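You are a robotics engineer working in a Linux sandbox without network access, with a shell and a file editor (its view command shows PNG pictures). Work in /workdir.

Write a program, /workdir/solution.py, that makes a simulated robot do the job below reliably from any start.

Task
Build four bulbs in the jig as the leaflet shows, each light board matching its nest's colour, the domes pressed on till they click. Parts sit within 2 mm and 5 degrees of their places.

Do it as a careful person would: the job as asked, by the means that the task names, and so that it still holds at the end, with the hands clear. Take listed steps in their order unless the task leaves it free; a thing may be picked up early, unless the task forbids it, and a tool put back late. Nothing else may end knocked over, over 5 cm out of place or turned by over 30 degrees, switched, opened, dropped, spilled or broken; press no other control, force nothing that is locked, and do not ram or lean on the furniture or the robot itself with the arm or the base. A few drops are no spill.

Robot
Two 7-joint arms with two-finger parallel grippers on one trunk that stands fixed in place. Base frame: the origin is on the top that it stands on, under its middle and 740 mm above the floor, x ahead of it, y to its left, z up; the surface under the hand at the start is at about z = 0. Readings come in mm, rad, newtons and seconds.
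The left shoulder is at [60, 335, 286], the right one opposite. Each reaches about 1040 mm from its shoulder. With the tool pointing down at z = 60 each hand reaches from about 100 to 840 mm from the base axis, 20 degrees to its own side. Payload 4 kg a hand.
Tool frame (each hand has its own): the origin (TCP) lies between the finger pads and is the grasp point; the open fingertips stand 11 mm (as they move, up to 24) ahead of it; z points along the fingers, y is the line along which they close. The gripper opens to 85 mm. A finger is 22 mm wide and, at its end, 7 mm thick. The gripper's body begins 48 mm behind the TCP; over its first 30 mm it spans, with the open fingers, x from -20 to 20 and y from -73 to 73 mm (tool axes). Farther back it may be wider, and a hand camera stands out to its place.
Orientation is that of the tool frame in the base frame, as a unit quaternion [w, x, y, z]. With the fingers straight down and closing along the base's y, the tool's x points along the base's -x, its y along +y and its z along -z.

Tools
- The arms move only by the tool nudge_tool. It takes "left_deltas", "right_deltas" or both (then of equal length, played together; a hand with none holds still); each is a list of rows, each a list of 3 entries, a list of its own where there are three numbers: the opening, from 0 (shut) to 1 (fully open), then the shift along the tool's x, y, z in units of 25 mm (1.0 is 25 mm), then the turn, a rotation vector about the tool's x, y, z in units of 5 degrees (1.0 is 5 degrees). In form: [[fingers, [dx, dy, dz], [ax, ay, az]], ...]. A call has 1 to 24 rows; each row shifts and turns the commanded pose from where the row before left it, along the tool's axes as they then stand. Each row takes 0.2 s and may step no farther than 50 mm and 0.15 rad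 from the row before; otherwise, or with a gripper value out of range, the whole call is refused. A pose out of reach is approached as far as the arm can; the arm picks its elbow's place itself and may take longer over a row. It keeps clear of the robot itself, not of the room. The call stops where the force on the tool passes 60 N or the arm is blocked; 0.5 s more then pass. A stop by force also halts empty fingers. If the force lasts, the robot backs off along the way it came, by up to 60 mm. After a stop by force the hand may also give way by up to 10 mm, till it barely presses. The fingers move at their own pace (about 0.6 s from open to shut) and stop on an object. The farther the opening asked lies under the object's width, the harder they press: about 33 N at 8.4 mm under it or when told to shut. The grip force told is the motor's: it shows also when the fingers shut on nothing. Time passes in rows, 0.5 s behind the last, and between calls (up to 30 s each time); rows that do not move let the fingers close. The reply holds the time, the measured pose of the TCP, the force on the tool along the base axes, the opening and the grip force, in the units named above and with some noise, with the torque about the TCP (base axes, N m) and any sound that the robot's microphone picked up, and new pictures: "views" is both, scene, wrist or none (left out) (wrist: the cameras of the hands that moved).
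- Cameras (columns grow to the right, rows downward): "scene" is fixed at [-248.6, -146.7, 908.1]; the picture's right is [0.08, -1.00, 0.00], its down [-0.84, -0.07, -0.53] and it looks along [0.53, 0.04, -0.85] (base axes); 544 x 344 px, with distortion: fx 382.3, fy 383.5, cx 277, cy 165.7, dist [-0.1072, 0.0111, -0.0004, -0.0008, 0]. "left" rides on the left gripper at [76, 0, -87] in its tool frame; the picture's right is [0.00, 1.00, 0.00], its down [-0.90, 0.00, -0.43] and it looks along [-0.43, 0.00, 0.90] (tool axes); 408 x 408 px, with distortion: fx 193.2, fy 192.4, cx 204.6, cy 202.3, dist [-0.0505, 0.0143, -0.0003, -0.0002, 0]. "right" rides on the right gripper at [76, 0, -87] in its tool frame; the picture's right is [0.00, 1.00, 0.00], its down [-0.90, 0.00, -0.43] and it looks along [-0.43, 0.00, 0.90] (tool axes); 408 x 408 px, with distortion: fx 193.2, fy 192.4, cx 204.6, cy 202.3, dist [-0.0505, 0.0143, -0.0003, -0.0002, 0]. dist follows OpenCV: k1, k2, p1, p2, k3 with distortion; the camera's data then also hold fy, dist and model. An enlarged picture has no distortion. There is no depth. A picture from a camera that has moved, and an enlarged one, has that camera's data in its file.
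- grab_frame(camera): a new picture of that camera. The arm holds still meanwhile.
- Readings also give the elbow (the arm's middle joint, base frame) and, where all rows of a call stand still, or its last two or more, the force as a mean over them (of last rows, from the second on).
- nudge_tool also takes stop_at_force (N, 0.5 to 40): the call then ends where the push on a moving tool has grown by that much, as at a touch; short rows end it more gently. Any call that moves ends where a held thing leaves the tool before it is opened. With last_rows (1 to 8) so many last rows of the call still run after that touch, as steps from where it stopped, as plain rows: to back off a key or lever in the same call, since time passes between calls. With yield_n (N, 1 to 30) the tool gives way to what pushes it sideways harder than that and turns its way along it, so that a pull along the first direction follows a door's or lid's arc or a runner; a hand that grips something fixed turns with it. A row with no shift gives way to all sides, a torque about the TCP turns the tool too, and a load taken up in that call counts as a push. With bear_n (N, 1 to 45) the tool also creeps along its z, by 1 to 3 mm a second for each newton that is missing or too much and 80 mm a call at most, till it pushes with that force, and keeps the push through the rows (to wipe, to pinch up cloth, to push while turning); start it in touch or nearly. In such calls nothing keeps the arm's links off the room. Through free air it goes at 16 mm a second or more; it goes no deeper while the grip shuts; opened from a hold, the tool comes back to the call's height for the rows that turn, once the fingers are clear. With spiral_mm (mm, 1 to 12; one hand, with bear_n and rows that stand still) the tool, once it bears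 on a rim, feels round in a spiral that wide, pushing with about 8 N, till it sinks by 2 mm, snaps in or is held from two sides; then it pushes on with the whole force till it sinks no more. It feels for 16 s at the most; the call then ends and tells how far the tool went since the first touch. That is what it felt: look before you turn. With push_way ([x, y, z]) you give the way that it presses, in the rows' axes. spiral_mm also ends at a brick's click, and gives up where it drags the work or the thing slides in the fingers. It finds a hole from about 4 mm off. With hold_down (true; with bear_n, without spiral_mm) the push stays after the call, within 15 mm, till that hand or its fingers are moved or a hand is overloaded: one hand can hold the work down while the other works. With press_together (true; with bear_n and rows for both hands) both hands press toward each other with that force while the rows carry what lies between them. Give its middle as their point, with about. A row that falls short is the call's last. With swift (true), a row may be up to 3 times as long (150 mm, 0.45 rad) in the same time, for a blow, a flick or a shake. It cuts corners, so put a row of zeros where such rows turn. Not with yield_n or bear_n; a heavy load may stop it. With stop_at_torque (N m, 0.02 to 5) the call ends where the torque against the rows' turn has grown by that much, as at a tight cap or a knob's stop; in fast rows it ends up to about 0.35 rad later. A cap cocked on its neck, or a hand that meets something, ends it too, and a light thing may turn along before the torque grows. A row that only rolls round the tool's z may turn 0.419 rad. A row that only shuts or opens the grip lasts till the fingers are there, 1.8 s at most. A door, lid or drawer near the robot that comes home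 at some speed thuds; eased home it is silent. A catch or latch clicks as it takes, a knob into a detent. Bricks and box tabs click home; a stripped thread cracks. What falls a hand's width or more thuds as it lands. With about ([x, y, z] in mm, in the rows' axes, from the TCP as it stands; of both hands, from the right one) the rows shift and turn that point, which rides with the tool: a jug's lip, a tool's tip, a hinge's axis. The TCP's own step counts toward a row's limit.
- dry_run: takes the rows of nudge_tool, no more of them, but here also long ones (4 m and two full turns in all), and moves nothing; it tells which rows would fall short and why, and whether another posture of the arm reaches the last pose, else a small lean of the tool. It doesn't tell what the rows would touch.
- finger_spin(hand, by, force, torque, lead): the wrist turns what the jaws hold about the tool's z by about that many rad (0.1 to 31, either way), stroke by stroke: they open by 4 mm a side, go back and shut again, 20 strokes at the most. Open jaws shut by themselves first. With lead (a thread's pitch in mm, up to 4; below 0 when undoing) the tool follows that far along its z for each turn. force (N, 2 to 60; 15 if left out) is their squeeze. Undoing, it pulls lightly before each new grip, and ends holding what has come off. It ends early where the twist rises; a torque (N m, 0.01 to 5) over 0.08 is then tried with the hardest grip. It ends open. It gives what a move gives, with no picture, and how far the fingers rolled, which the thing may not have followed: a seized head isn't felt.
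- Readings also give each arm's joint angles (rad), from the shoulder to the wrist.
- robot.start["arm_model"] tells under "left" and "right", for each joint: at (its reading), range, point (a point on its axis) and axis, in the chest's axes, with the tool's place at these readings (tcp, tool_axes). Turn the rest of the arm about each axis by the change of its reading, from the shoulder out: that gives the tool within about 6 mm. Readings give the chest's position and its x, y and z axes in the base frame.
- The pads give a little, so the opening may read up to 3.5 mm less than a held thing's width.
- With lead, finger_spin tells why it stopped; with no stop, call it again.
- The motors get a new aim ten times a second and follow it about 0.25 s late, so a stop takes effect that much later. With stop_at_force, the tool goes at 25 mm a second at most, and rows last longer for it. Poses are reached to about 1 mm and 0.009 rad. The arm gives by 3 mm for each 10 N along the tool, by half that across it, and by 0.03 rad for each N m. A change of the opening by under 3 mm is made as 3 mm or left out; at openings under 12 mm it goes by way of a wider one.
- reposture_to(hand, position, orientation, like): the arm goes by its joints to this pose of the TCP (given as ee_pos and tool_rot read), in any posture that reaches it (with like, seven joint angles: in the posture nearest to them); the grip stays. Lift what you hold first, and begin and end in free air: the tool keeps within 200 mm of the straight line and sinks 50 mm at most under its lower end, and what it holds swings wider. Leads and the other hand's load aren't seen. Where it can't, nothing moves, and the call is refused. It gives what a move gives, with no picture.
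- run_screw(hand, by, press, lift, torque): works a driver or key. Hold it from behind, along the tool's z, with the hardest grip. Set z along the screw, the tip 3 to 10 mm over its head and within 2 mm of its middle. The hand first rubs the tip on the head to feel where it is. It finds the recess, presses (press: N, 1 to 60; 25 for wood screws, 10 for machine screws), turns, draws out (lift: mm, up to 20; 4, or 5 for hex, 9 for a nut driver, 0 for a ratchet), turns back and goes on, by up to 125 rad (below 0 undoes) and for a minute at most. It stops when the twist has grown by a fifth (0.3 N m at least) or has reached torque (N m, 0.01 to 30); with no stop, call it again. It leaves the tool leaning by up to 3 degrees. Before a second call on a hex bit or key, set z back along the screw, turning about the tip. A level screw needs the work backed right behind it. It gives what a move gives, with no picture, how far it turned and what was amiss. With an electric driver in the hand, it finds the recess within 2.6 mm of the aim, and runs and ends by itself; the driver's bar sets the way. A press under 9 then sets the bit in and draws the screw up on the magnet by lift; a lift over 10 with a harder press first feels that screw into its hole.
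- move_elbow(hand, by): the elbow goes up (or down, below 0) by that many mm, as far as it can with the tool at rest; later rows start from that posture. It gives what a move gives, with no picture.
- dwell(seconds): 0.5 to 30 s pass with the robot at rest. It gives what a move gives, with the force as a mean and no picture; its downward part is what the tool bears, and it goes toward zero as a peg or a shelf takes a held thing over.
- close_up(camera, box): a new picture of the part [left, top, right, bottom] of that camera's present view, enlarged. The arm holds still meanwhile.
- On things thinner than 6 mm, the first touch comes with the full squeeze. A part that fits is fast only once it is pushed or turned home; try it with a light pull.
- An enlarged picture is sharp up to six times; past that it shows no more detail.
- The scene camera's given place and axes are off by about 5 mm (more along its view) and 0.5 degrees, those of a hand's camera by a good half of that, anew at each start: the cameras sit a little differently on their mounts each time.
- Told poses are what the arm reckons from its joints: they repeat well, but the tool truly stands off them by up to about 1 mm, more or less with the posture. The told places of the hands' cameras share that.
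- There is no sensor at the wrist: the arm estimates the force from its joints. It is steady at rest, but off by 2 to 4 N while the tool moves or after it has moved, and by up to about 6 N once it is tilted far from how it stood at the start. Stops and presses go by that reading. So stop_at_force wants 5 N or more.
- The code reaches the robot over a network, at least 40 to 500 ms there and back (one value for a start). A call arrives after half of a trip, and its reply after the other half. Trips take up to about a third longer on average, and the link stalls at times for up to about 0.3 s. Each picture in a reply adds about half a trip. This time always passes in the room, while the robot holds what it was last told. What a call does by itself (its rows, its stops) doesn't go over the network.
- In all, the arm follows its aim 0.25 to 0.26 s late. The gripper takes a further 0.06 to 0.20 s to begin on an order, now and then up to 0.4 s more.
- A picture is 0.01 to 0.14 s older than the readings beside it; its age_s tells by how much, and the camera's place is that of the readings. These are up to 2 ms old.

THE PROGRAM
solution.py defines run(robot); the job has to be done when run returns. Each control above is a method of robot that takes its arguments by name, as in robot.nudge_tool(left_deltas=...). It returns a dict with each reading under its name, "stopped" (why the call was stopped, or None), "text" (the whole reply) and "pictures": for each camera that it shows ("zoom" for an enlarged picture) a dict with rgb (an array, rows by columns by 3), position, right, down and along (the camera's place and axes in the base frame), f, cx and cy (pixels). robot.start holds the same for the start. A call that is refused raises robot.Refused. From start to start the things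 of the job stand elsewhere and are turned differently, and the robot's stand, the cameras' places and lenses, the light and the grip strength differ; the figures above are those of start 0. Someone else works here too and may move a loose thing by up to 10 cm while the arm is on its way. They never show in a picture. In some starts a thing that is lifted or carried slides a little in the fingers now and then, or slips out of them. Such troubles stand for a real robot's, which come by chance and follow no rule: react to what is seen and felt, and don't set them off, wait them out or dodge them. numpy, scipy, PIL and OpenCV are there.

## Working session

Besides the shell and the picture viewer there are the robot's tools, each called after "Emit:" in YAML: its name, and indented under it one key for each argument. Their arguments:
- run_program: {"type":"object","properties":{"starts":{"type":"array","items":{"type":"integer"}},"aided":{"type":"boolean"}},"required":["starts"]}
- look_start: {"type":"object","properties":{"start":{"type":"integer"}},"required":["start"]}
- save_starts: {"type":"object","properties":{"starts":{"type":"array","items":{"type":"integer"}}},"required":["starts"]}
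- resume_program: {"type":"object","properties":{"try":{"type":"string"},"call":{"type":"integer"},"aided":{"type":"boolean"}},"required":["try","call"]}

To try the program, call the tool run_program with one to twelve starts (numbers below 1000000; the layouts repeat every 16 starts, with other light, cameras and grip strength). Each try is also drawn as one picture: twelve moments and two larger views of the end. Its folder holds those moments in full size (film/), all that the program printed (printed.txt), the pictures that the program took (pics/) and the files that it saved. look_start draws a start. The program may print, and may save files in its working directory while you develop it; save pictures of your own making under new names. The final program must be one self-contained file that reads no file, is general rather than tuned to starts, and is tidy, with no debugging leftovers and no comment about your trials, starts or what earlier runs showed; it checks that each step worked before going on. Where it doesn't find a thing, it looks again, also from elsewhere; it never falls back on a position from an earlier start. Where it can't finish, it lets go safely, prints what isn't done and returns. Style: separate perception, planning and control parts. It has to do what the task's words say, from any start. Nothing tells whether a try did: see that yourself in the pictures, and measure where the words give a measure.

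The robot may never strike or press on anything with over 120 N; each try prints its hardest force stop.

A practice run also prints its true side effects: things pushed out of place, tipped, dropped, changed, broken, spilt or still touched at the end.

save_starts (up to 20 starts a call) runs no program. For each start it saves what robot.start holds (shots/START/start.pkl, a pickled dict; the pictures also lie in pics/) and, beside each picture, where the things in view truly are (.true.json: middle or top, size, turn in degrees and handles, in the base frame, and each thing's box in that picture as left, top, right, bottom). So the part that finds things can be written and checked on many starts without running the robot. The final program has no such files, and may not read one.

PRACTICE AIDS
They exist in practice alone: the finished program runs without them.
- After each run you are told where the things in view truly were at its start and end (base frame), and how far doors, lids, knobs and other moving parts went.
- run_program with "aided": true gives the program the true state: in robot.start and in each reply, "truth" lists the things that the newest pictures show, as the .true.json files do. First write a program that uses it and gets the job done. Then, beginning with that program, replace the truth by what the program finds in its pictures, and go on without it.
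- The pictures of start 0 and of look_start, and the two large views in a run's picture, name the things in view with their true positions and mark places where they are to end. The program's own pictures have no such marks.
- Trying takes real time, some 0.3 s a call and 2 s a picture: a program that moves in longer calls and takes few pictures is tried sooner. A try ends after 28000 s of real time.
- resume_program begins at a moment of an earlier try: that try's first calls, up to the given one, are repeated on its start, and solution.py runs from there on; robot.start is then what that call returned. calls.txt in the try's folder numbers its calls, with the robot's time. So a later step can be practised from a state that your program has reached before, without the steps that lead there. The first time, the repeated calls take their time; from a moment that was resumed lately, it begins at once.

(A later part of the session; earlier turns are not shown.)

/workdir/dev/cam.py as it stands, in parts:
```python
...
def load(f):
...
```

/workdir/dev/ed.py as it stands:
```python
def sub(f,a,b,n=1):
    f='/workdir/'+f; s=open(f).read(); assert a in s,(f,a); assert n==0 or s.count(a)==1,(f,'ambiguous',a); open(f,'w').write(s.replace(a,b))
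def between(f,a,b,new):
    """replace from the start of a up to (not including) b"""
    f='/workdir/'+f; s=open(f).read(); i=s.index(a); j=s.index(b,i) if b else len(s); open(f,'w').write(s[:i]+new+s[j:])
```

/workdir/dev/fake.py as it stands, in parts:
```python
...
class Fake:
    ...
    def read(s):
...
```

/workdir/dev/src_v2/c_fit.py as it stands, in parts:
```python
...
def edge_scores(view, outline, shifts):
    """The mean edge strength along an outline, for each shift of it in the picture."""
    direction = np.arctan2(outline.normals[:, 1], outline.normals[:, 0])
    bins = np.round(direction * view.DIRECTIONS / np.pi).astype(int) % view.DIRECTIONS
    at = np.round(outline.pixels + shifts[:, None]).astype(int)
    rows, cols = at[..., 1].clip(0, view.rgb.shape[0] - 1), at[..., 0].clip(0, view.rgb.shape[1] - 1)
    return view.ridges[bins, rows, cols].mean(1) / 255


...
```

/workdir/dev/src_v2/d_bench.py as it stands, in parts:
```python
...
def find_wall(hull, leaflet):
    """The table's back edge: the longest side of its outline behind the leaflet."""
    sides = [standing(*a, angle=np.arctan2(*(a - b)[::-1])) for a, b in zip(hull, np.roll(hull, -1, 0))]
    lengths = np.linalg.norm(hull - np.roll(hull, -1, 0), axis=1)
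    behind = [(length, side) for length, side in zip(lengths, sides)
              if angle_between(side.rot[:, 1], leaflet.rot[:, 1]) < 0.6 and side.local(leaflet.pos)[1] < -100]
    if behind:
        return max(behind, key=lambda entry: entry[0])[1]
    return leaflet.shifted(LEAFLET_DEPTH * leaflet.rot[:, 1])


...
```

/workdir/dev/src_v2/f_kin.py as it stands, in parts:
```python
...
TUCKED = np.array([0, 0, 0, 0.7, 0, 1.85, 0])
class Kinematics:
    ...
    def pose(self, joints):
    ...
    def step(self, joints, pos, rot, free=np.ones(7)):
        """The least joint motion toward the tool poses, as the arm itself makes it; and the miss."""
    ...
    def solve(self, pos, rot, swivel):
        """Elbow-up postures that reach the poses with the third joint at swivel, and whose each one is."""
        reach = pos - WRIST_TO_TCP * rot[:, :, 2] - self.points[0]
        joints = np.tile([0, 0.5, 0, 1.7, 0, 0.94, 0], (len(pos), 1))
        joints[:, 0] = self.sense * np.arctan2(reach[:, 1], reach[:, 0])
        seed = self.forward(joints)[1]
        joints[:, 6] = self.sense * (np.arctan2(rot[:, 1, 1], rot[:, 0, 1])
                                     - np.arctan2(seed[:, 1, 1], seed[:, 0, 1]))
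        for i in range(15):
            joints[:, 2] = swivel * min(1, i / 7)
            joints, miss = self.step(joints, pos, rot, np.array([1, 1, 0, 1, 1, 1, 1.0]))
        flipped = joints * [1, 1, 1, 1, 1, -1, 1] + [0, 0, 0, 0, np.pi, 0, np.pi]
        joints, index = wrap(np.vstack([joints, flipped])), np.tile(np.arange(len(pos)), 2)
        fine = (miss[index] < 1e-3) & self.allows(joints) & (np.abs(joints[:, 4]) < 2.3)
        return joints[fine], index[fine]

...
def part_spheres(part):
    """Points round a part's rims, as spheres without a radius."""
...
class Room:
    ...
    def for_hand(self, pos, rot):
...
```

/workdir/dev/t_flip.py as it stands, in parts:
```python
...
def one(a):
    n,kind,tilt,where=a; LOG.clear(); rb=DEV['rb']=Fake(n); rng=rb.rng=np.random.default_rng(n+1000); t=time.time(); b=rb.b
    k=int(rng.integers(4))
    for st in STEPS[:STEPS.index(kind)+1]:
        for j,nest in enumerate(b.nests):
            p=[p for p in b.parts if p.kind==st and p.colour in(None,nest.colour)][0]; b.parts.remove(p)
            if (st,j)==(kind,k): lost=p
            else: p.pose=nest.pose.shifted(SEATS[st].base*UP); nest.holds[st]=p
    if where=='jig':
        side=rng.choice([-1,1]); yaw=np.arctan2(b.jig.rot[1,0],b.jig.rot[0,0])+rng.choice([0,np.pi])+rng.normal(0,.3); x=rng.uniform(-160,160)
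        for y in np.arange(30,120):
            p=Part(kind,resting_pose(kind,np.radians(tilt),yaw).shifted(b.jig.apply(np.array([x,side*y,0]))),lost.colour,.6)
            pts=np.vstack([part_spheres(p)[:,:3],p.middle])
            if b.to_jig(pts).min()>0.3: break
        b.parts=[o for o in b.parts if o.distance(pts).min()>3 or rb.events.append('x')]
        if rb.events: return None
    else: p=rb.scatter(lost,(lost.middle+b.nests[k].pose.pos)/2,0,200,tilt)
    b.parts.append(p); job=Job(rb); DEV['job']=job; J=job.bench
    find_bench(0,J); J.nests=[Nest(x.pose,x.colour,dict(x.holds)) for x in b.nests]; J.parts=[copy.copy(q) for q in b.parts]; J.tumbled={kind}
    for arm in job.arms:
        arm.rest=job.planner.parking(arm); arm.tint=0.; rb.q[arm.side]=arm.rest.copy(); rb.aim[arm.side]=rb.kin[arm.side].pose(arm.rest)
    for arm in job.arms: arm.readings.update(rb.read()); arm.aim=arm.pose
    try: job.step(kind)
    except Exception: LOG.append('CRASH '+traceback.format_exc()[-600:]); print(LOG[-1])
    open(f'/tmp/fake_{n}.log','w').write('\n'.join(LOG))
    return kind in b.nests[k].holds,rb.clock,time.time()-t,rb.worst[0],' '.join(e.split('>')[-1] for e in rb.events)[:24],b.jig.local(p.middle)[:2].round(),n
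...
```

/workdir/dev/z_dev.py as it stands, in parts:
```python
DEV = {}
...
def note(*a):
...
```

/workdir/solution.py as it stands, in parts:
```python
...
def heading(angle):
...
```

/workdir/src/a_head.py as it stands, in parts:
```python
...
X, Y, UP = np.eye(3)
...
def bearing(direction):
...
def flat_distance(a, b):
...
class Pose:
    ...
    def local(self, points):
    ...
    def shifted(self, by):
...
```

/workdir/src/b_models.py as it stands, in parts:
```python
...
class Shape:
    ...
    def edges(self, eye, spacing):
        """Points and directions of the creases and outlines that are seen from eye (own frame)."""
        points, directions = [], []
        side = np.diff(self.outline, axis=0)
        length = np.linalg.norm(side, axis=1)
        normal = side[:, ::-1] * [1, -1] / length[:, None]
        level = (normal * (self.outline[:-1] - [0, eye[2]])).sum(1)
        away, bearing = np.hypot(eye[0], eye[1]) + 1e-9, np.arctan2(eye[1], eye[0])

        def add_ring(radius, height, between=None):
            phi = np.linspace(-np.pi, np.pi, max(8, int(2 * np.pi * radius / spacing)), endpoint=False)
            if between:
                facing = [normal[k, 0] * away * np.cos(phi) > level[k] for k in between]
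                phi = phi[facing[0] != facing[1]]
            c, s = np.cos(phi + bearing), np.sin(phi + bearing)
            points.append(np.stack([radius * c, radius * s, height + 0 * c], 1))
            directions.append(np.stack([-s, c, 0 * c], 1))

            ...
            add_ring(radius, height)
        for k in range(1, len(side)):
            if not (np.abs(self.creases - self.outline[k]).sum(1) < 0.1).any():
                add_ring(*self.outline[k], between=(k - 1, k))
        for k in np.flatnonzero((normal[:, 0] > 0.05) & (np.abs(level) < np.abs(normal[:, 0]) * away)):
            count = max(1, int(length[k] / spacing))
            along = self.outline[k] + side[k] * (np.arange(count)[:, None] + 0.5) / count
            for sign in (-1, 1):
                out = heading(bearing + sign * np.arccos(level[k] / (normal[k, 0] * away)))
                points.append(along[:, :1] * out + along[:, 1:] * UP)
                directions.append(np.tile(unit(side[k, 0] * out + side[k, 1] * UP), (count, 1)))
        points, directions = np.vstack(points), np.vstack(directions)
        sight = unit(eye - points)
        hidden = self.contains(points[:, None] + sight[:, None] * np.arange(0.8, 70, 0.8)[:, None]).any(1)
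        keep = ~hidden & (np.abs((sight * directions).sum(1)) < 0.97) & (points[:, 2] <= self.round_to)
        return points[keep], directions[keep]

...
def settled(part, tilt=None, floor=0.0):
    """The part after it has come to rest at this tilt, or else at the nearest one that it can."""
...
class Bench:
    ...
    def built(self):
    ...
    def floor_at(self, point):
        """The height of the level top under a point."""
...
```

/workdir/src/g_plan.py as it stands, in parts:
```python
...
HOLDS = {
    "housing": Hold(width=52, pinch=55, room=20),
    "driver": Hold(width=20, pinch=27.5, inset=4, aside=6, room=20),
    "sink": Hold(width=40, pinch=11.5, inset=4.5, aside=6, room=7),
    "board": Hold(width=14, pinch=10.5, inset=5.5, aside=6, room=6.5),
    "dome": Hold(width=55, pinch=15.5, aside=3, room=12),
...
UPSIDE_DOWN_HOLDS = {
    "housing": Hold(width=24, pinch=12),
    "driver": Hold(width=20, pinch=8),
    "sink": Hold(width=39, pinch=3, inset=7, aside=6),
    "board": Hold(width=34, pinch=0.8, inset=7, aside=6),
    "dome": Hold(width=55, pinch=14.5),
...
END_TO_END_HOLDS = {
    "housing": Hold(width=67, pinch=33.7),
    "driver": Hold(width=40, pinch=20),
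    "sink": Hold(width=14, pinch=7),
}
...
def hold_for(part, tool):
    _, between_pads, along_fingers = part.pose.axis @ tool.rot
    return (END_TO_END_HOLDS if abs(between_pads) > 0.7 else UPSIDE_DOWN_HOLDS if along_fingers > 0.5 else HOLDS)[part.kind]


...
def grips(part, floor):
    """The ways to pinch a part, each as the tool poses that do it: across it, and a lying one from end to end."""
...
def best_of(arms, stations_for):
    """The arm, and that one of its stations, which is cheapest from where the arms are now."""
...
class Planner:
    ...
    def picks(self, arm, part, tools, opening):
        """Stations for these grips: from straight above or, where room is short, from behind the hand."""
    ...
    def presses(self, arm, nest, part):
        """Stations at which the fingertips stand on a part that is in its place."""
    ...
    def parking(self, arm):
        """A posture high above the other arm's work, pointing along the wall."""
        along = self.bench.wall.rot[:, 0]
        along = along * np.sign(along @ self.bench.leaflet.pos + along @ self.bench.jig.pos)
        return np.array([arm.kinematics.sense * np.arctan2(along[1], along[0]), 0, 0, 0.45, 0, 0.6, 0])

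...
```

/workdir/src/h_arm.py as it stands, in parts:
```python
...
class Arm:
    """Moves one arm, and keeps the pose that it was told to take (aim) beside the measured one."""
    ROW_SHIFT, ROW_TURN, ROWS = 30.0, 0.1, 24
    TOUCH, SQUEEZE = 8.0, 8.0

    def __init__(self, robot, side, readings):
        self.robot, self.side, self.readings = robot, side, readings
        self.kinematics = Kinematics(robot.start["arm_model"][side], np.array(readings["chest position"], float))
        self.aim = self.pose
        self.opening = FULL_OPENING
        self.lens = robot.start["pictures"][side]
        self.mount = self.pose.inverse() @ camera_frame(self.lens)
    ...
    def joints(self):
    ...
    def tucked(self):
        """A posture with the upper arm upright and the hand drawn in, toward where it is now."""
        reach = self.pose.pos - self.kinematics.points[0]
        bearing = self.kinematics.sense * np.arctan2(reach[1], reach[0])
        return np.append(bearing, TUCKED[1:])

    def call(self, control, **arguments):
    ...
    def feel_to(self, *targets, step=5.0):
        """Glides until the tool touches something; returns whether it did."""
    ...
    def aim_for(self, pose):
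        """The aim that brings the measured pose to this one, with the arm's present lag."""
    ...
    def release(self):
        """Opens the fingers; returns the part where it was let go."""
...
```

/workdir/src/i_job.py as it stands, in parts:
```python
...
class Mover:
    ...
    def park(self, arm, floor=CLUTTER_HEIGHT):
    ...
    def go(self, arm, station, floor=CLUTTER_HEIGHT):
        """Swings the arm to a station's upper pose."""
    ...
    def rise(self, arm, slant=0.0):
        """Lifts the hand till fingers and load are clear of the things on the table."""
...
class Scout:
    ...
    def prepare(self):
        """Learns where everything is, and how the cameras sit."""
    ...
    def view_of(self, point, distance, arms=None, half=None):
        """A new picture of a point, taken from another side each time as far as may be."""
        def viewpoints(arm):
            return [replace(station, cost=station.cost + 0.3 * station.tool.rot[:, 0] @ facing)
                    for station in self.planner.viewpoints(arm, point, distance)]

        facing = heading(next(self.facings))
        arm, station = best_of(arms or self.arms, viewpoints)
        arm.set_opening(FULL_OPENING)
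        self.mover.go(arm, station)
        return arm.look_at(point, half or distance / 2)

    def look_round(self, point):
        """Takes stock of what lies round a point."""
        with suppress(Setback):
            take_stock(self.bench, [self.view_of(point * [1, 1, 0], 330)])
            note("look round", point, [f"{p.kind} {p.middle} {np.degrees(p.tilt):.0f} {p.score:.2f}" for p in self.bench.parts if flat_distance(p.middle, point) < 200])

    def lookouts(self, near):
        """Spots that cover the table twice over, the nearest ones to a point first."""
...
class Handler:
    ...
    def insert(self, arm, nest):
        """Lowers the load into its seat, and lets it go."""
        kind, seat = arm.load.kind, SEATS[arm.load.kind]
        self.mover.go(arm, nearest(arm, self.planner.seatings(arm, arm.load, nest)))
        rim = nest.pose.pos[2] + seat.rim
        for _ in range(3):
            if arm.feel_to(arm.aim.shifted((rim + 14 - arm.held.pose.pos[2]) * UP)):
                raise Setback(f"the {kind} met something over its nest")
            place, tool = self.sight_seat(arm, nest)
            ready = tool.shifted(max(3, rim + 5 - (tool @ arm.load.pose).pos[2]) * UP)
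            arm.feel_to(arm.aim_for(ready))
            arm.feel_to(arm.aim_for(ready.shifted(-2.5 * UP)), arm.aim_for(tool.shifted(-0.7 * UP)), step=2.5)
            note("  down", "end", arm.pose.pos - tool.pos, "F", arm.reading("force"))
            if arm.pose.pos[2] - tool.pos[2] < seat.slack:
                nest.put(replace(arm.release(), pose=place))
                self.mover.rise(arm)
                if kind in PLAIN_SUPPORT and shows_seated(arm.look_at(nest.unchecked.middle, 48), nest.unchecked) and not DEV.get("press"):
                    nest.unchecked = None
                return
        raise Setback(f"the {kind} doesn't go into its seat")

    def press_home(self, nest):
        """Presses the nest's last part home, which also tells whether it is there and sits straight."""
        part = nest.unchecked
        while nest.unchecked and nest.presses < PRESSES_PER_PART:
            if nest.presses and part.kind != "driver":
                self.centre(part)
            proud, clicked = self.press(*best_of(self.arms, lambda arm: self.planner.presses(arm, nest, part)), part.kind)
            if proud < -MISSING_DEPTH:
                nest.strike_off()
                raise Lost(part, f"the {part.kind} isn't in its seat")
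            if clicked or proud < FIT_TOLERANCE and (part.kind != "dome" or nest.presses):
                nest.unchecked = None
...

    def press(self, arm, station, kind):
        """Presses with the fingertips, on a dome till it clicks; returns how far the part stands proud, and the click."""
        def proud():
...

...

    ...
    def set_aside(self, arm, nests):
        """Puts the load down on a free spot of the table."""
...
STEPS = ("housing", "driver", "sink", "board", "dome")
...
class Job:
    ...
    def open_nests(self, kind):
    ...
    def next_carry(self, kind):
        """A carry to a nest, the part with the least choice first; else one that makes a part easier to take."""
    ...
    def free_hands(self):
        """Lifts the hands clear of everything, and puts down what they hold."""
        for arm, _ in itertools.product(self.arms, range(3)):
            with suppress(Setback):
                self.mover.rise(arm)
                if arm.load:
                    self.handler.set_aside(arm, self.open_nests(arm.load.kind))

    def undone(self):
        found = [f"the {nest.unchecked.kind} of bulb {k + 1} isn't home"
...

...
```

```bash
cd /workdir && python3 - <<'E'
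exec(open('dev/ed.py').read())
sub('src/b_models.py','away, bearing = np.hypot(eye[0], eye[1]) + 1e-9, np.arctan2(eye[1], eye[0])','away, toward = np.hypot(eye[0], eye[1]) + 1e-9, bearing(eye)')
sub('src/b_models.py','np.cos(phi + bearing), np.sin(phi + bearing)','np.cos(phi + toward), np.sin(phi + toward)')
sub('src/b_models.py','heading(bearing + sign','heading(toward + sign')
sub('src/c_fit.py','np.arctan2(outline.normals[:, 1], outline.normals[:, 0])','bearing(outline.normals.T)')
sub('src/d_bench.py','angle=np.arctan2(*(a - b)[::-1])','angle=bearing(a - b)')
sub('src/e_close.py','np.arctan2(along[1], along[0])','bearing(along)')
sub('src/f_kin.py','np.arctan2(reach[:, 1], reach[:, 0])','bearing(reach.T)')
between('src/f_kin.py','        joints[:, 6] = self.sense * (np.arctan2(rot[:, 1, 1]','seed[:, 0, 1]))','        joints[:, 6] = self.sense * (bearing(rot[:, :, 1].T) - bearing(seed[:, :, 1].T))@@')
sub('src/f_kin.py','@@seed[:, 0, 1]))','')
sub('src/g_plan.py','np.arctan2(along[1], along[0])','bearing(along)')
sub('src/h_arm.py','''        bearing = self.kinematics.sense * np.arctan2(reach[1], reach[0])
        return np.append(bearing, TUCKED[1:])''','''        return np.append(self.kinematics.sense * bearing(reach), TUCKED[1:])''')
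sub('src/i_job.py','np.arctan2(along[1], along[0])','bearing(along)',0)
sub('src/g_plan.py','''    return (END_TO_END_HOLDS if abs(between_pads) > 0.7 else UPSIDE_DOWN_HOLDS if along_fingers > 0.5 else HOLDS)[part.kind]''',
'''    holds = END_TO_END_HOLDS if abs(between_pads) > 0.7 else UPSIDE_DOWN_HOLDS if along_fingers > 0.5 else HOLDS
    return holds[part.kind]''')
sub('src/i_job.py','''            proud, clicked = self.press(*best_of(self.arms, lambda arm: self.planner.presses(arm, nest, part)), part.kind)''',
'''            arm, station = best_of(self.arms, lambda each: self.planner.presses(each, nest, part))
            proud, clicked = self.press(arm, station, part.kind)''')
sub('src/i_job.py','"""Presses with the fingertips, on a dome till it clicks; returns how far the part stands proud, and the click."""','"""Presses with the fingertips; returns how far the part then stands proud, and whether it clicked."""')
E
cat > dev/build.sh <<'E'
#!/bin/bash
# usage: build.sh [extra files]  -> solution.py ; without extra files the dev lines are stripped
cd /workdir; cat src/*.py "$@" | python3 -c "
import sys,re
s=sys.stdin.read()
if $#==0:
    s=''.join(l for l in s.splitlines(True) if not re.match(r'\s*(note\(|DEV\[|first = proud)',l)).replace(' and not DEV.get(\"press\")','')
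sys.stdout.write(s.rstrip()+'\n')" > solution.py; python3 -m py_compile solution.py && wc -l solution.py
E
grep -n "bearing" src/*.py | cut -c1-150; dev/build.sh; awk 'length>120{print FNR": "length}' solution.py; grep -n "DEV\|note(" solution.py; python3 -m pyflakes solution.py 2>&1 | head; dev/build.sh dev/z_dev.py; cat dev/fake.py
```

```text
src/a_head.py:58:def bearing(direction):
src/b_models.py:35:        away, toward = np.hypot(eye[0], eye[1]) + 1e-9, bearing(eye)
src/b_models.py:212:    pose = resting_pose(part.kind, tilt, bearing(part.pose.axis))
src/c_fit.py:117:    direction = bearing(outline.normals.T)
src/d_bench.py:123:    sides = [standing(*a, angle=bearing(a - b)) for a, b in zip(hull, np.roll(hull, -1, 0))]
src/e_close.py:41:    guess = np.array([0, 0, 0, 0, 0, 0, *(nests[0].pos + along / 2)[:2], bearing(along)])
src/f_kin.py:52:        joints[:, 0] = self.sense * bearing(reach.T)
src/f_kin.py:54:        joints[:, 6] = self.sense * (bearing(rot[:, :, 1].T) - bearing(seed[:, :, 1].T))
src/g_plan.py:101:        ways += [[pinch_at(point, tool_axes(bearing(part.pose.axis) + side * np.pi / 2, pitch), hold, 9.5, aside)
src/g_plan.py:110:    return [load.pose @ Pose(point, tool_axes(bearing(load.pose.rot[1]) + half)) for half in (0, np.pi)]
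src/g_plan.py:280:        toward = bearing(taker.kinematics.points[0] - giver.kinematics.points[0])
src/g_plan.py:362:        return np.array([arm.kinematics.sense * bearing(along), 0, 0, 0.45, 0, 0.6, 0])
src/h_arm.py:43:        return np.append(self.kinematics.sense * bearing(reach), TUCKED[1:])
src/i_job.py:68:        self.bench.jig = standing(*(poses[0].pos + along / 2)[:2], 0, bearing(along))
src/i_job.py:105:                correction, poses, miss = calibrate(views, nest_row(*middle[:2], bearing(along)))
2250 solution.py
python3.13: No module named pyflakes
2309 solution.py
"""Kinematic stand-in for the robot, with perception replaced by the truth: tests planning and the job's logic."""
exec(open('/workdir/dev/util.py').read())
import copy,os
B=pickle.load(open('/tmp/bench.pkl','rb')); PP={k:o for k,o,t in pickle.load(open('/tmp/parts.pkl','rb'))}; TOP=pickle.load(open('/tmp/top.pkl','rb'))
KEY={k%16:k for k in B}; DEV={}; LOG=[]
def note(*a): LOG.append(' '.join(str(x) for x in a))
ALLT=RESTING_TILTS
class Fake:
    class Refused(Exception): pass
    def __init__(s,n,p_move=0.,p_slip=0.,odd=None):
        s.rng=np.random.default_rng(n); k=KEY[n%16]; s.p_move,s.p_slip=p_move,p_slip
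        real=os.path.exists(f'/workdir/shots/{n}/start.pkl'); st=pickle.load(open(f'/workdir/shots/{n if real else n%16}/start.pkl','rb')); s.kin={}; s.q={}; s.aim={}; s.w={'left':85.,'right':85.}; s.held={'left':None,'right':None}
        s.mount={}
        for a in('left','right'):
            kin=s.kin[a]=Kinematics(st['arm_model'][a],np.array(st['chest position'])); q=np.array([st[a+'_joint angles']]); p=kin.pose(q[0])
            s.mount[a]=p.inverse()@camera_frame(st['pictures'][a])
            sh=s.rng.uniform(-1,1,3)*[70,60,0]; sh[2]=s.rng.uniform(255,355)-p.pos[2]
            if (p.pos+sh)@[.707,.707,0]>430: sh[:2]=0
            if real: sh*=0
            q,ok=kin.follow(q,p.pos[None],p.pos[None]+sh,p.rot[None]); s.q[a]=q[0]; s.aim[a]=kin.pose(q[0])
            st['pictures'][a]=dict(st['pictures'][a],**s.cam(a))
        b=s.b=Bench([s.kin[a].points[0][:2] for a in('right','left')],**{m:Pose(*v) for m,v in B[k].items()}); b.top=TOP[k]
        parts=[Part(kind,Pose(pos,rot),col,sc) for _,kind,col,pos,rot,sc in PP[k]]
        b.parts=[p for kind in HOLDS for p in [q for q in parts if q.kind==kind and not (q.kind=='driver' and q.lying) and not(k==30 and q.kind=='housing' and q.lying and q.middle[0]<50 and q.middle[1]<-180)][:4]]
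        s.nests=nest_row(*b.jig.pos[:2],np.arctan2(b.jig.rot[1,0],b.jig.rot[0,0])); b.nests=[Nest(p,c) for p,c in zip(s.nests,['orange']*2+['blue']*2)]
        s.clock=0; s.worst=(99,''); s.events=[]; s.start={**st,**s.read()}
    def cam(s,a):
        c=s.kin[a].pose(s.q[a])@s.mount[a]; return dict(position=c.pos,right=c.rot[:,0],down=c.rot[:,1],along=c.rot[:,2])
    def read(s):
        r={'stopped':None,'clock':getattr(s,'clock',0)}
        for a in s.q:
            p=s.kin[a].pose(s.q[a]); r.update({a+'_ee_pos':p.pos,a+'_tool_rot':np.roll(Rotation.from_matrix(p.rot).as_quat(),1),a+'_joint angles':s.q[a].copy(),a+'_width':s.w[a],a+'_force':np.zeros(3),a+'_grip_force':0.})
        return r
    def check(s,a,qs,what):
        o='left' if a=='right' else 'right'
        room=Room(s.b,s.kin[a],s.kin[o].spheres(s.q[o]),s.w[a],floor=0.,load=s.held[a])
        pos,rot=s.kin[a].forward(qs)[:2]
        g={'links':room.for_links(qs).min()*50,'hand':room.gap(place_spheres(HAND_SPHERES,pos,rot),0.).min()}
        if what=='swing': g['fingers']=room.gap(place_spheres(room.fingers,pos,rot),0.).min()
        m=min(g,key=g.get)
        if g[m]<s.worst[0]: s.worst=(round(float(g[m])),f'{a} {m} {what} t{s.clock:.0f}')
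    def scatter(s,part,near,lo,hi,tilt):
        for _ in range(500):
            xy=near*[1,1,0]+s.rng.uniform(lo,hi)*heading(s.rng.uniform(0,7)); p=Part(part.kind,resting_pose(part.kind,np.radians(tilt),s.rng.uniform(0,7)).shifted(xy),part.colour,.6)
            pts=part_spheres(p)[:,:3]
            if min([s.b.to_tall(pts).min(),s.b.to_jig(pts).min(),s.b.to_tray(pts).min()]+[o.distance(pts).min() for o in s.b.parts+s.b.built])>3 and xy@[.707,.707,0]>-230 and xy@[.707,-.707,0]<820: return p
    def nudge_tool(s,left_deltas=None,right_deltas=None,**o):
        a='left' if left_deltas else 'right'; qs=[]; heard=None
        for f,d,r in left_deltas or right_deltas:
            assert np.linalg.norm(d)<=2 and np.linalg.norm(r)*np.radians(5)<=.15
            s.aim[a]=t=s.aim[a]@Pose(np.array(d)*25,turn(np.radians(r)*5)); q=s.q[a][None]
            for _ in range(3): q,m=s.kin[a].step(q,t.pos[None],t.rot[None])
            s.q[a]=q[0]; qs.append(q[0]); s.clock+=.2; w=f*85; tool=s.kin[a].pose(q[0])
            o_='left' if a=='right' else 'right'
            if s.held[a] and w>s.held[a].hold.width and s.held[o_]: s.held[a]=None; s.events.append('over')
            if not s.held[a] and w<s.w[a] and s.held[o_]:
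                p=s.held[o_].carried_by(s.kin[o_].pose(s.q[o_]))
                if np.linalg.norm(p.middle-tool.pos)<50 and w<hold_for(p,tool).width: s.held[a]=as_load(p,tool)
            if s.held[a] and w>s.held[a].hold.width:
                p=s.held[a].carried_by(tool); s.held[a]=None
                n=[n for n in s.b.nests if flat_distance(n.pose.pos,p.middle)<5]
                if n:
                    assert len(n[0].holds)==STEPS.index(p.kind) and p.tilt<.05 and p.colour in(None,n[0].colour); p.pose=n[0].pose.shifted(SEATS[p.kind].base*UP); n[0].holds[p.kind]=p
                else:
                    s.b.parts.append(settled(p)); s.events.append(f'{p.kind}>{np.degrees(p.tilt):.0f}'); assert part_spheres(p)[:,2].min()<6
            if not s.held[a] and w<s.w[a]:
                for p in list(s.b.parts):
                    if np.linalg.norm(p.middle-tool.pos)>50: continue
                    h=hold_for(p,tool)
                    if np.linalg.norm(tool.local(p.pose.apply(h.pinch*UP))-[0,0,15])<(20 if p.lying else 14) and w<h.width:
                        s.b.parts.remove(p)
                        if s.rng.random()<s.p_move and p.upright: s.b.parts.append(s.scatter(p,p.middle,60,100,0)); s.events.append(f'mv {p.kind}{s.b.parts[-1].middle[:2].round()}')
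                        else: s.held[a]=as_load(p,tool)
            s.w[a]=s.held[a].hold.width if s.held[a] else w
            if not s.held[a] and o.get('stop_at_force'):
                for n in s.b.nests:
                    k=list(n.holds)[-1:]; top=n.pose.pos+(SEATS[k[0]].top+(k[0]=='dome')*2+fingertip_reach(w))*UP if k else None
                    if k and abs(w-SEATS[k[0]].spread)<1 and flat_distance(tool.pos,top)<3 and tool.pos[2]<top[2]:
                        for _ in range(3): q,m=s.kin[a].step(q,top[None],t.rot[None])
                        s.q[a]=q[0]; s.aim[a]=s.kin[a].pose(q[0]); return {**s.read(),'stopped':'touch'}
            if w<1 and any('dome' in n.holds and np.linalg.norm(tool.pos-n.pose.pos-124*UP)<1 for n in s.b.nests): heard='snap'
        s.check(a,np.array(qs),'glide'); s.clock+=.7
        return {**s.read(),'heard':heard}
    def reposture_to(s,hand,position,orientation,like):
        a=hand; like=np.array(like); s.check(a,np.linspace(s.q[a],like,25),'swing'); s.clock+=np.abs(like-s.q[a])[:6].max()/.3+1
        mid=s.kin[a].pose((s.q[a]+like)/2).pos
        s.aim[a]=t=Pose(np.array(position),Rotation.from_quat(np.roll(orientation,-1)).as_matrix()); q=like[None]
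        for _ in range(3): q,m=s.kin[a].step(q,t.pos[None],t.rot[None])
        s.q[a]=q[0]
        if s.held[a] and s.rng.random()<s.p_slip:
            p=s.held[a]; s.held[a]=None; s.w[a]-=8; t=s.rng.choice(ALLT[p.kind]); s.b.parts.append(s.scatter(p,mid,0,150,t)); s.events.append(f'slip {p.kind}{t}{s.b.parts[-1].middle[:2].round()}')
        return s.read()
    def close_up(s,camera,box):
        L=s.start['pictures'][camera]; z=408/(box[2]-box[0]); s.clock+=.5
        return {**s.read(),'pictures':{'zoom':dict(rgb=np.zeros((408,408,3),np.uint8),f=L['f']*z,cx=(L['cx']-box[0])*z,cy=(L['cy']-box[1])*z,**s.cam(camera))}}
def _vinit(self,picture,correction=None):
    self.picture=picture; self.rgb=picture['rgb']; self.focal=picture['f']; self.centre=np.array([picture['cx'],picture['cy']]); self.told=self.camera=camera_frame(picture); self.cover=None
View.__init__=_vinit
def table_tint(v): return 0.
def sort_colours(v,t): return v
def find_bench(views,b):
    t=DEV['rb'].b; b.leaflet,b.wall,b.jig,b.tray,b.top=t.leaflet,t.wall,t.jig,t.tray,t.top
def calibrate(views,nests): return Pose(np.zeros(3),np.eye(3)),DEV['rb'].nests,0.1
def label_colour(v,j,k): return DEV['rb'].b.nests[k].colour
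def visible(v,p):
    return v.camera.local(p.middle)[2]>50 and v.inside(v.project(p.middle),10) and (DEV['rb'].b.to_tall(np.linspace(v.camera.pos,p.middle,40))>0).all() and not v.cover(part_spheres(p)[:,:3]).mean()>.5
def overview(v,b): return v
def parts_in(v,r,b): return [copy.copy(p) for p in DEV['rb'].b.parts if visible(v,p)]
def shows_gone(v,p): return visible(v,p) and not any(flat_distance(p.middle,o.middle)<15 for o in DEV['rb'].b.parts)
def fit_held(v,p,t,*a): return p.pose
def fit_seat(v,n,h): return n.pose
def shows_seated(v,p): return True
exec(open('/workdir/dev/fake_more.py').read())
def one(args):
    n,pm,ps=args; LOG.clear(); rb=DEV['rb']=Fake(n,pm,ps); t=time.time()
    import io,contextlib,traceback
    with contextlib.redirect_stdout(io.StringIO()):
        try: run(rb)
        except Exception: LOG.append('SETBACK CRASH '+traceback.format_exc()[-700:])
    open(f'/tmp/fake_{n}.log','w').write('\n'.join(LOG))
    done=[len(x.holds) for x in rb.b.nests]
    import collections
    bad=dict(collections.Counter(l[:700 if 'CRASH' in l else 60] for l in LOG if l.startswith(('SETBACK','NO CARRY')) and "isn't in the" not in l and 'no way to grasp' not in l))
    return f"{n} {'OK' if done==[5]*4 else done} {rb.clock:.0f}s cpu {time.time()-t:.0f} worst {rb.worst} {' '.join(rb.events)[:300]} {bad or ''}"
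if __name__=='__main__':
    import multiprocessing as mp
    pm,ps=float(sys.argv[1]),float(sys.argv[2]); ns=eval(sys.argv[3])
    with mp.Pool(2) as Q:
        for r in Q.imap(one,[(n,pm,ps) for n in ns]): print(r,flush=True)
```

```bash
cd /workdir && export OMP_NUM_THREADS=1 && cat dev/util.py | head -20; timeout 500 python3 dev/t_flip.py housing:74,driver:90,sink:90 jig "range(8)"
```

```text
import sys,glob,json,pickle,time
sys.path.insert(0,'/workdir/dev')
for _f in sorted(glob.glob('/workdir/src/*.py')): exec(compile(open(_f).read(),_f,'exec'))
from cam import load
np.set_printoptions(precision=2,suppress=True,linewidth=160)
def draw(view,items,gamma=0.7,s=2,hidden=None):
    im=cv2.resize((255*(view.rgb/255.)**gamma).astype(np.uint8),None,fx=s,fy=s,interpolation=cv2.INTER_CUBIC)
    for shape,pose in items:
        o=outline_in(view,shape,pose,hidden,max(1.5,3/view.scale_at(pose.pos)))
        for u,v in o.pixels: cv2.circle(im,(int((u+.5)*s),int((v+.5)*s)),1 if s>1 else 0,(255,0,0),-1)
    return im
def show(ims,cols,out='/tmp/m.png'):
    h=max(i.shape[0] for i in ims); w=max(i.shape[1] for i in ims)
    W=np.zeros((h*((len(ims)+cols-1)//cols),w*cols,3),np.uint8)
    for k,i in enumerate(ims): W[(k//cols)*h:(k//cols)*h+i.shape[0],(k%cols)*w:(k%cols)*w+i.shape[1]]=i
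    cv2.imwrite(out,W[:,:,::-1])
def note(*a): print(*a)
housing:74 6/6 sim 43 cpu 10 worst 14 {'': 4, '74': 1, '0': 1} FAIL []
```

```bash
cd /workdir && export OMP_NUM_THREADS=1 && cat > /tmp/one.py <<'E'
import sys,faulthandler
faulthandler.dump_traceback_later(int(sys.argv[4]) if len(sys.argv)>4 else 60,exit=True)
exec(open('/workdir/dev/t_flip.py').read().split("if __name__")[0])
k,t=sys.argv[1].split(':')
for n in eval(sys.argv[3]): print(one((n,k,int(t),sys.argv[2])),flush=True)
E
python3 /tmp/one.py driver:90 jig "range(8)" 150 2>&1 | tail -30
```

```text
(False, np.float64(122.79953058429808), 60.79702711105347, 99, '', array([-95.,  50.]), 0)
None
Timeout (0:02:30)!
Thread 0x00007f446d8cb780 (most recent call first):
  File "/workdir/src/f_kin.py", line 148 in gap
  File "/workdir/src/f_kin.py", line 158 in for_hand
  File "/workdir/src/g_plan.py", line 215 in stations
  File "/workdir/src/g_plan.py", line 238 in picks
  File "/workdir/src/g_plan.py", line 317 in carries
  File "/workdir/src/i_job.py", line 344 in <genexpr>
  File "/workdir/src/i_job.py", line 344 in next_carry
  File "/workdir/src/i_job.py", line 357 in supply
  File "/workdir/src/i_job.py", line 386 in step
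  File "<string>", line 26 in one
  File "/tmp/one.py", line 5 in <module>
```

```bash
cd /workdir && export OMP_NUM_THREADS=1 && sed -n 100,172p src/f_kin.py && cat > /tmp/two.py <<'E'
import sys
src=open('/workdir/dev/t_flip.py').read().split("if __name__")[0].replace("    try: job.step(kind)","    return job,p\n    try: job.step(kind)")
exec(src)
k,t=sys.argv[1].split(':')
for n in eval(sys.argv[3]):
    r=one((n,k,int(t),sys.argv[2]))
    if not r: continue
    job,p=r; pl=job.planner; p=[q for q in job.bench.parts if flat_distance(q.middle,p.middle)<1][0]
    t0=time.time(); c=job.next_carry(k)
    print(n,job.bench.jig.local(p.middle).round(),(job.bench.jig.rot.T@p.pose.axis).round(2),'floor',job.bench.floor_at(p.middle),c and (round(c.cost,1),c.nest is not None,c.part is p),round(time.time()-t0,1))
    if not c:
        arm=job.arms[0]
        for tools in grips(p,0)[-5:]:
            room=pl.room(arm,hold_for(p,tools[0]).width+8,spare=[p])
            print('   ',room.for_hand(np.array([t.pos for t in tools]),np.array([t.rot for t in tools])).round(2), len(pl.picks(arm,p,tools,hold_for(p,tools[0]).width+8)))
E
timeout 300 python3 /tmp/two.py driver:90 jig "range(8)"; timeout 250 python3 /tmp/two.py sink:90 jig "range(6)"
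```

```text
              for y, back in ((0, 0), (7, 0), (0, 12), (8, 12), (0, 24), (10, 24))]
    knuckle = np.array([half + 18, tip - 50])
    hinge = np.array([55, -66 - opening / 5])
    for x in (-6, 6):
        finger += [(x, half + 9, tip - 35, 9), (x, *knuckle, 13), (x, *(knuckle + hinge) / 2, 14), (x, *hinge, 16)]
    finger = np.array(finger, float)
    return np.vstack([finger, finger * [1, -1, 1, 1]])


HAND_SPHERES = np.array(
    [(0, y, -69, 22) for y in (-22, 0, 22)] + [(0, 0, -112, 41), (0, 0, -148, 42)]
    + [(0, 0, z, 47) for z in (-185, -225, -265)] + [(81, 0, -94, 23), (52, 0, -110, 12), (-46, 0, -97, 25)]
    + [(58, y, -150, 21) for y in (-28, 0, 28)], float)


def part_spheres(part):
    """Points round a part's rims, as spheres without a radius."""
    points = part.pose.apply(rim_points(part.kind, 8))
    return np.column_stack([points, np.zeros(len(points))])


def place_spheres(spheres, pos, rot):
    centres = np.einsum("nij,sj->nsi", rot, spheres[:, :3]) + pos[:, None]
    return np.concatenate([centres, np.broadcast_to(spheres[:, 3:], centres.shape[:2] + (1,))], 2)


def gap_between(spheres, others):
    """For each posture, the least gap between two sets of spheres."""
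    apart = np.linalg.norm(spheres[..., None, :3] - others[..., None, :, :3], axis=-1)
    return (apart - spheres[..., None, 3] - others[..., None, :, 3]).min((-1, -2))


class Room:
    """The room round one arm, as a share of the margins wanted: 0 is a touch, 1 is enough."""
    HAND_MARGIN, LINK_MARGIN = 20.0, 50.0

    def __init__(self, bench, kinematics, other_arm, opening, spare=(), floor=None, load=None):
        """Without a floor the fingers may come close to things, as they have to in a grasp."""
        self.bench, self.kinematics, self.other_arm, self.floor = bench, kinematics, other_arm, floor
        self.things = [part for part in bench.parts + bench.built if part not in spare]
        self.fingers = finger_spheres(opening)
        if load:
            self.fingers = np.vstack([self.fingers, part_spheres(load)])

    def gap(self, spheres, floor):
        points = spheres[..., :3]
        gaps = np.minimum(self.bench.to_tall(points), points[..., 2] - floor)
        low = points[..., 2] - spheres[..., 3] < 140
        if low.any():
            near = points[low]
            things = [part.distance(near) for part in self.things
                      if to_box(part.middle, near.min(0), near.max(0)) < 110]
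            gaps[low] = np.minimum.reduce([gaps[low], self.bench.to_jig(near), self.bench.to_tray(near)] + things)
        return (gaps - spheres[..., 3]).min(-1)

    def for_hand(self, pos, rot):
        fingers, hand = place_spheres(self.fingers, pos, rot), place_spheres(HAND_SPHERES, pos, rot)
        if self.floor is None:
            return np.minimum(self.gap(fingers, -np.inf) / 8, self.gap(hand, 0.0) / self.HAND_MARGIN)
        return np.minimum(self.gap(fingers, self.floor), self.gap(hand, self.floor)) / self.HAND_MARGIN

    def for_links(self, joints):
        links = self.kinematics.links(joints)
        hand = place_spheres(HAND_SPHERES, *self.kinematics.forward(joints)[:2])
        return np.minimum.reduce([
            self.gap(links[:, 3:], self.floor or 0.0), gap_between(hand, links[:, :6]) + 25,
            gap_between(np.hstack([links[:, 3:], hand]), self.other_arm) - 15]) / self.LINK_MARGIN

    def for_arm(self, joints):
        return np.minimum(self.for_links(joints), self.for_hand(*self.kinematics.forward(joints)[:2]))


0 [-95.  50.  10.] [-0.88 -0.48  0.  ] floor 0.0 None 3.0
    [-1.63 -1.65 -0.83 -1.63 -0.83 -1.65] 0
    [-1.71 -1.91 -1.57 -0.25 -0.11 -1.09] 0
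    [-0.25 -1.09 -0.11 -1.71 -1.57 -1.91] 0
    [-2.15 -2.15 -0.49 -0.21] 0
    [ 0.16 -0.15 -2.15 -2.15] 0
2 [-35. -69.  10.] [-0.92 -0.39  0.  ] floor 0.0 (np.float64(19.0), False, True) 4.5
3 [ 51. -69.  10.] [-0.91  0.41  0.  ] floor 0.0 None 3.5
    [-0.73 -0.02 -0.73 -0.73 -0.73 -0.02] 0
    [-0.11 -0.11 -0.43 -0.56 -1.    0.21] 0
    [-0.56  0.21 -1.   -0.11 -0.43 -0.11] 0
    [ 0.29 -0.15 -1.97 -1.43] 0
    [-1.97 -1.43  0.29 -0.15] 0
4 [-38. -63.  10.] [1.   0.07 0.  ] floor 0.0 (np.float64(15.5), False, True) 5.6
5 [ 44. -65.  10.] [-0.99  0.17  0.  ] floor 0.0 (np.float64(16.5), False, True) 5.0
6 [-84. -66.  10.] [0.97 0.26 0.  ] floor 0.0 (np.float64(18.4), False, True) 4.1
7 [-97. -63.  10.] [-1.   -0.04  0.  ] floor 0.0 (np.float64(14.1), False, True) 4.9
0 [-95.  48.  20.] [-0.88 -0.48  0.  ] floor 0.0 (np.float64(18.7), False, True) 4.5
1 [115.  48.  20.] [-0.95  0.32  0.  ] floor 0.0 (np.float64(0.4), False, False) 4.4
2 [-35. -68.  20.] [-0.92 -0.39  0.  ] floor 0.0 (np.float64(7.0), False, True) 9.7
3 [ 51. -69.  20.] [-0.91  0.41  0.  ] floor 0.0 (np.float64(14.6), False, True) 7.1
4 [-38. -67.  20.] [1.   0.07 0.  ] floor 0.0 (np.float64(11.9), False, True) 6.3
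5 [ 44. -68.  20.] [-0.99  0.17  0.  ] floor 0.0 (np.float64(11.9), False, True) 5.9
```

```bash
cd /workdir && export OMP_NUM_THREADS=1 && tail -30 runs/021_start118/log.txt | cut -c1-170 | head -5; grep -n "SETBACK" runs/021_start118/log.txt | head -5 | cut -c1-170; python3 dev/resume.py 021_118 25 'job.step("housing")'
```

```text
766   seat [ 0.3 -0.1  0. ] sup 0.69 n 118
769   down end [ 0.8 -0.2  2.6] F [-0.1  0.1  6.1]
782   press dome first 0.1 last -1.4 clicked True push 19
784 dome [ 680.9 -371.9   22.3] tilt 0 right 1 cost 0.4 lean 0 slant 0
789   pic 66
72:234 SETBACK the housing isn't in the right hand; the opening is 43.5 mm
75:237 SETBACK there is no way to grasp the housing as it seems to lie
78:248 SETBACK there is no way to grasp the housing as it seems to lie
84:287 SETBACK the housing needs another grip
85:287 SETBACK there is no way to grasp the housing as it seems to lie
CompletedProcess(args=['/workdir/dev/build.sh', 'dev/z_dev.py', '/tmp/z_resume.py'], returncode=0, stdout='2330 solution.py\n', stderr='')
```

Emit:
resume_program:
  try: "runs/021_start118"
  call: 96

```text
start 118: the program ran to its end; ended at 335 s after 30 calls; force stops 0; side effects: none; picture: runs/026_start118/film.png
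truly, at the start (base frame, mm): bulb housing middle [228.0, -158.0, 31.0], turned 143.0 degrees; lamp driver middle [152.0, -15.0, 20.0], turned 37.0 degrees; heat sink middle [482.0, -139.0, 7.0], turned -79.0 degrees; orange light board middle [758.0, -327.0, 7.0], turned 148.0 degrees; bulb housing middle [322.0, 20.0, 18.0], turned 150.0 degrees; lamp driver middle [248.0, -49.0, 20.0], turned -102.0 degrees; heat sink middle [290.0, -228.0, 7.0], turned 50.0 degrees; orange light board middle [535.0, -187.0, 7.0], turned 46.0 degrees; bulb housing middle [80.0, 151.0, 31.0], turned 144.0 degrees; heat sink middle [276.0, -416.0, 7.0], turned -26.0 degrees; blue light board middle [702.0, -248.0, 7.0], turned -138.0 degrees; bulb housing middle [385.0, -222.0, 31.0], turned 19.0 degrees; lamp driver middle [439.0, -267.0, 20.0], turned 34.0 degrees; heat sink middle [448.0, -365.0, 7.0], turned -115.0 degrees; blue light board middle [619.0, -476.0, 7.0], turned -172.0 degrees; bulb dome middle [538.0, -294.0, 22.0], turned 73.0 degrees
truly, at the end (base frame, mm): bulb housing middle [325.0, -58.0, 41.0], turned 158.0 degrees; lamp driver middle [152.0, -15.0, 20.0], turned 37.0 degrees; heat sink middle [482.0, -139.0, 7.0], turned -79.0 degrees; bulb housing middle [494.0, -228.0, 41.0], turned -76.0 degrees; lamp driver middle [248.0, -49.0, 20.0], turned -102.0 degrees; heat sink middle [290.0, -228.0, 7.0], turned 50.0 degrees; orange light board middle [606.0, -248.0, 7.0], turned 54.0 degrees; bulb housing middle [381.0, -114.0, 41.0], turned 39.0 degrees; heat sink middle [276.0, -416.0, 7.0], turned -26.0 degrees; blue light board middle [702.0, -248.0, 7.0], turned -138.0 degrees; bulb housing middle [437.0, -171.0, 41.0], turned 18.0 degrees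; lamp driver middle [439.0, -267.0, 20.0], turned 34.0 degrees; heat sink middle [448.0, -365.0, 7.0], turned -115.0 degrees; blue light board middle [619.0, -476.0, 7.0], turned -172.0 degrees; bulb dome middle [538.0, -294.0, 22.0], turned 73.0 degrees; bulb dome middle [564.0, -399.0, 22.0], turned -174.0 degrees
335 end [1, 1, 1, 1] [real 277 cpu 39 MB 181]
239   pic 1
239 look round [ 407.3 -143.9    0. ] ['dome [ 535.8 -294.6   22.3] 0 0.81', 'board [ 533.7 -188.1    6.4] 0 0.72', 'driver [ 437.3 -268.2   19.5] 0 0.53', 'sink [ 479.9 -139.8    6.8] 0 0.51', 'housing [371.4 -30.9  18.9] 74 0.50', 'sink [ 287.5 -229.2    6.8] 0 0.45', 'driver [246.9 -49.3  19.5] 0 0.38']
239 housing [371.4 -30.9  18.9] tilt 74 right None cost 13.3 lean 14 slant 0
255   pic 2
255   seen [ 0.3 -0.1 -0. ] score 0.47
265   grasped width 65.5 force 25 lag [-0.3 -1.  -0. ]
267   aside [ 342.6 -331.9   21.5] lean 15 rest 74 cost 13.8
297 housing [ 339.9 -339.4   18.9] tilt 74 right 3 cost 4.4 lean 38 slant 0
304   pic 3
304   seen [-0.3 -8.2  0. ] score 0.49
313   grasped width 51.5 force 37 lag [ 0.5  0.  -0.5]
325   pic 4
325   held FREE [-1.3  1.  -0.5] tilt [ 0.  -0.2 -0. ] sup 0.68 level 0.36
325   seat [-0.6  1.5  0. ] sup 0.82 n 219
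332   down end [0.3 0.2 0.1] F [ 1.  -1.2  3.1]
335   pic 5
335   placed True [ 0.6 -0.5  0. ] sup 0.79
335 end [1, 1, 1, 1]
 ['bulb 1 lacks its driver, sink, board, dome', 'bulb 2 lacks its driver, sink, board, dome', 'bulb 3 lacks its driver, sink, board, dome', 'bulb 4 lacks its driver, sink, board, dome']
```

```bash
cd /workdir && python3 - <<'E'
exec(open('dev/ed.py').read())
sub('src/h_arm.py','TOUCH, SQUEEZE = 8.0, 8.0','TOUCH, SQUEEZE = 8.0, 9.0')
sub('src/i_job.py','''        self.mover.go(arm, station)
        if not arm.feel_to(station.tool.shifted(8 * UP)):
            arm.feel_to(arm.aim_for(station.tool.shifted(-0.5 * UP)), step=2.5)
        self.bench.parts.insert(0, settled(arm.release()))
        self.mover.rise(arm)
''','''        self.mover.go(arm, station)
        self.put_down(arm, station.tool)

    def put_down(self, arm, tool):
        """Lowers the load to this tool pose, or till it touches something, and lets it go."""
        if not arm.feel_to(tool.shifted(8 * UP)):
            arm.feel_to(arm.aim_for(tool.shifted(-0.5 * UP)), step=2.5)
        self.bench.parts.insert(0, settled(arm.release()))
        self.mover.rise(arm)
''')
sub('src/i_job.py','''        """Lifts the hands clear of everything, and puts down what they hold."""
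        for arm, _ in itertools.product(self.arms, range(3)):
            with suppress(Setback):
                self.mover.rise(arm)
                if arm.load:
                    self.handler.set_aside(arm, self.open_nests(arm.load.kind))
''','''        """Lifts the hands clear, and puts down what they hold: on a free spot, or failing that where they are."""
        for arm, tries_left in itertools.product(self.arms, range(3, -1, -1)):
            with suppress(Setback):
                self.mover.rise(arm)
                if arm.load and tries_left:
                    self.handler.set_aside(arm, self.open_nests(arm.load.kind))
                elif arm.load:
                    self.handler.put_down(arm, arm.pose.shifted(-part_spheres(arm.held)[:, 2].min() * UP))
''')
between('src/i_job.py','    def undone(self):',None,'''    def finish(self):
        """Takes the hands away, and tells what isn't done."""
        self.free_hands()
        for arm in self.arms if self.bench.nests else []:
            with suppress(Setback):
                self.mover.park(arm)
        note("end", [len(nest.holds) for nest in self.bench.nests])
        print(f"Not done: {'; '.join(self.undone())}." if self.undone() else "Four bulbs are built.")

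    def undone(self):
        found = [] if self.bench.nests else ["no bulb is begun"]
        for k, nest in enumerate(self.bench.nests, 1):
            if nest.unchecked:
                found.append(f"the {nest.unchecked.kind} of bulb {k} isn't home")
            if len(nest.holds) < len(STEPS):
                found.append(f"bulb {k} lacks its {', '.join(STEPS[len(nest.holds):])}")
        return found


def run(robot):
    job = Job(robot)
    DEV["job"] = job
    try:
        job.scout.prepare()
        for kind in STEPS:
            job.step(kind)
    except Exception as fault:
        print(f"The job is broken off: {fault}.")
        note("SETBACK CRASH", __import__("traceback").format_exc())
    job.finish()
''')
E
cat > dev/z_slip.py <<'E'


_swing = Arm.swing
_rng = []


def _slippy_swing(self, joints, pose=None, splits=2):
    if not _rng:
        _rng.append(np.random.default_rng(int(abs(self.lens["cx"]) * 1e4)))
    rng = _rng[0]
    if self.load and splits == 2 and rng.random() < P_SLIP and DEV.setdefault("slips", 0) < 4:
        DEV["slips"] += 1
        u = rng.uniform(0.1, 1.0)
        _swing(self, self.joints + u * (joints - self.joints), None, 1)
        row = lambda w: [w / 85, [0, 0, 0], [0, 0, 0]]
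        held = self.held
        note("SETBACK INJECT", held.kind, held.middle, f"u {u:.2f} jig", DEV["job"].bench.jig.local(held.middle))
        self.call("nudge_tool", **{f"{self.side}_deltas": [row(self.load.hold.width + 6), row(self.load.hold.width + 6), row(self.opening)]})
        return _swing(self, joints, pose, 1)
    return _swing(self, joints, pose, splits)


Arm.swing = _slippy_swing
P_SLIP = 0.15
E
dev/build.sh dev/z_dev.py dev/z_slip.py; grep -n "def lookouts" -A8 src/i_job.py | head -3
```

```text
2346 solution.py
139:    def lookouts(self, near):
140-        """Spots that cover the table twice over, the nearest ones to a point first."""
141-        spots = [near]
```

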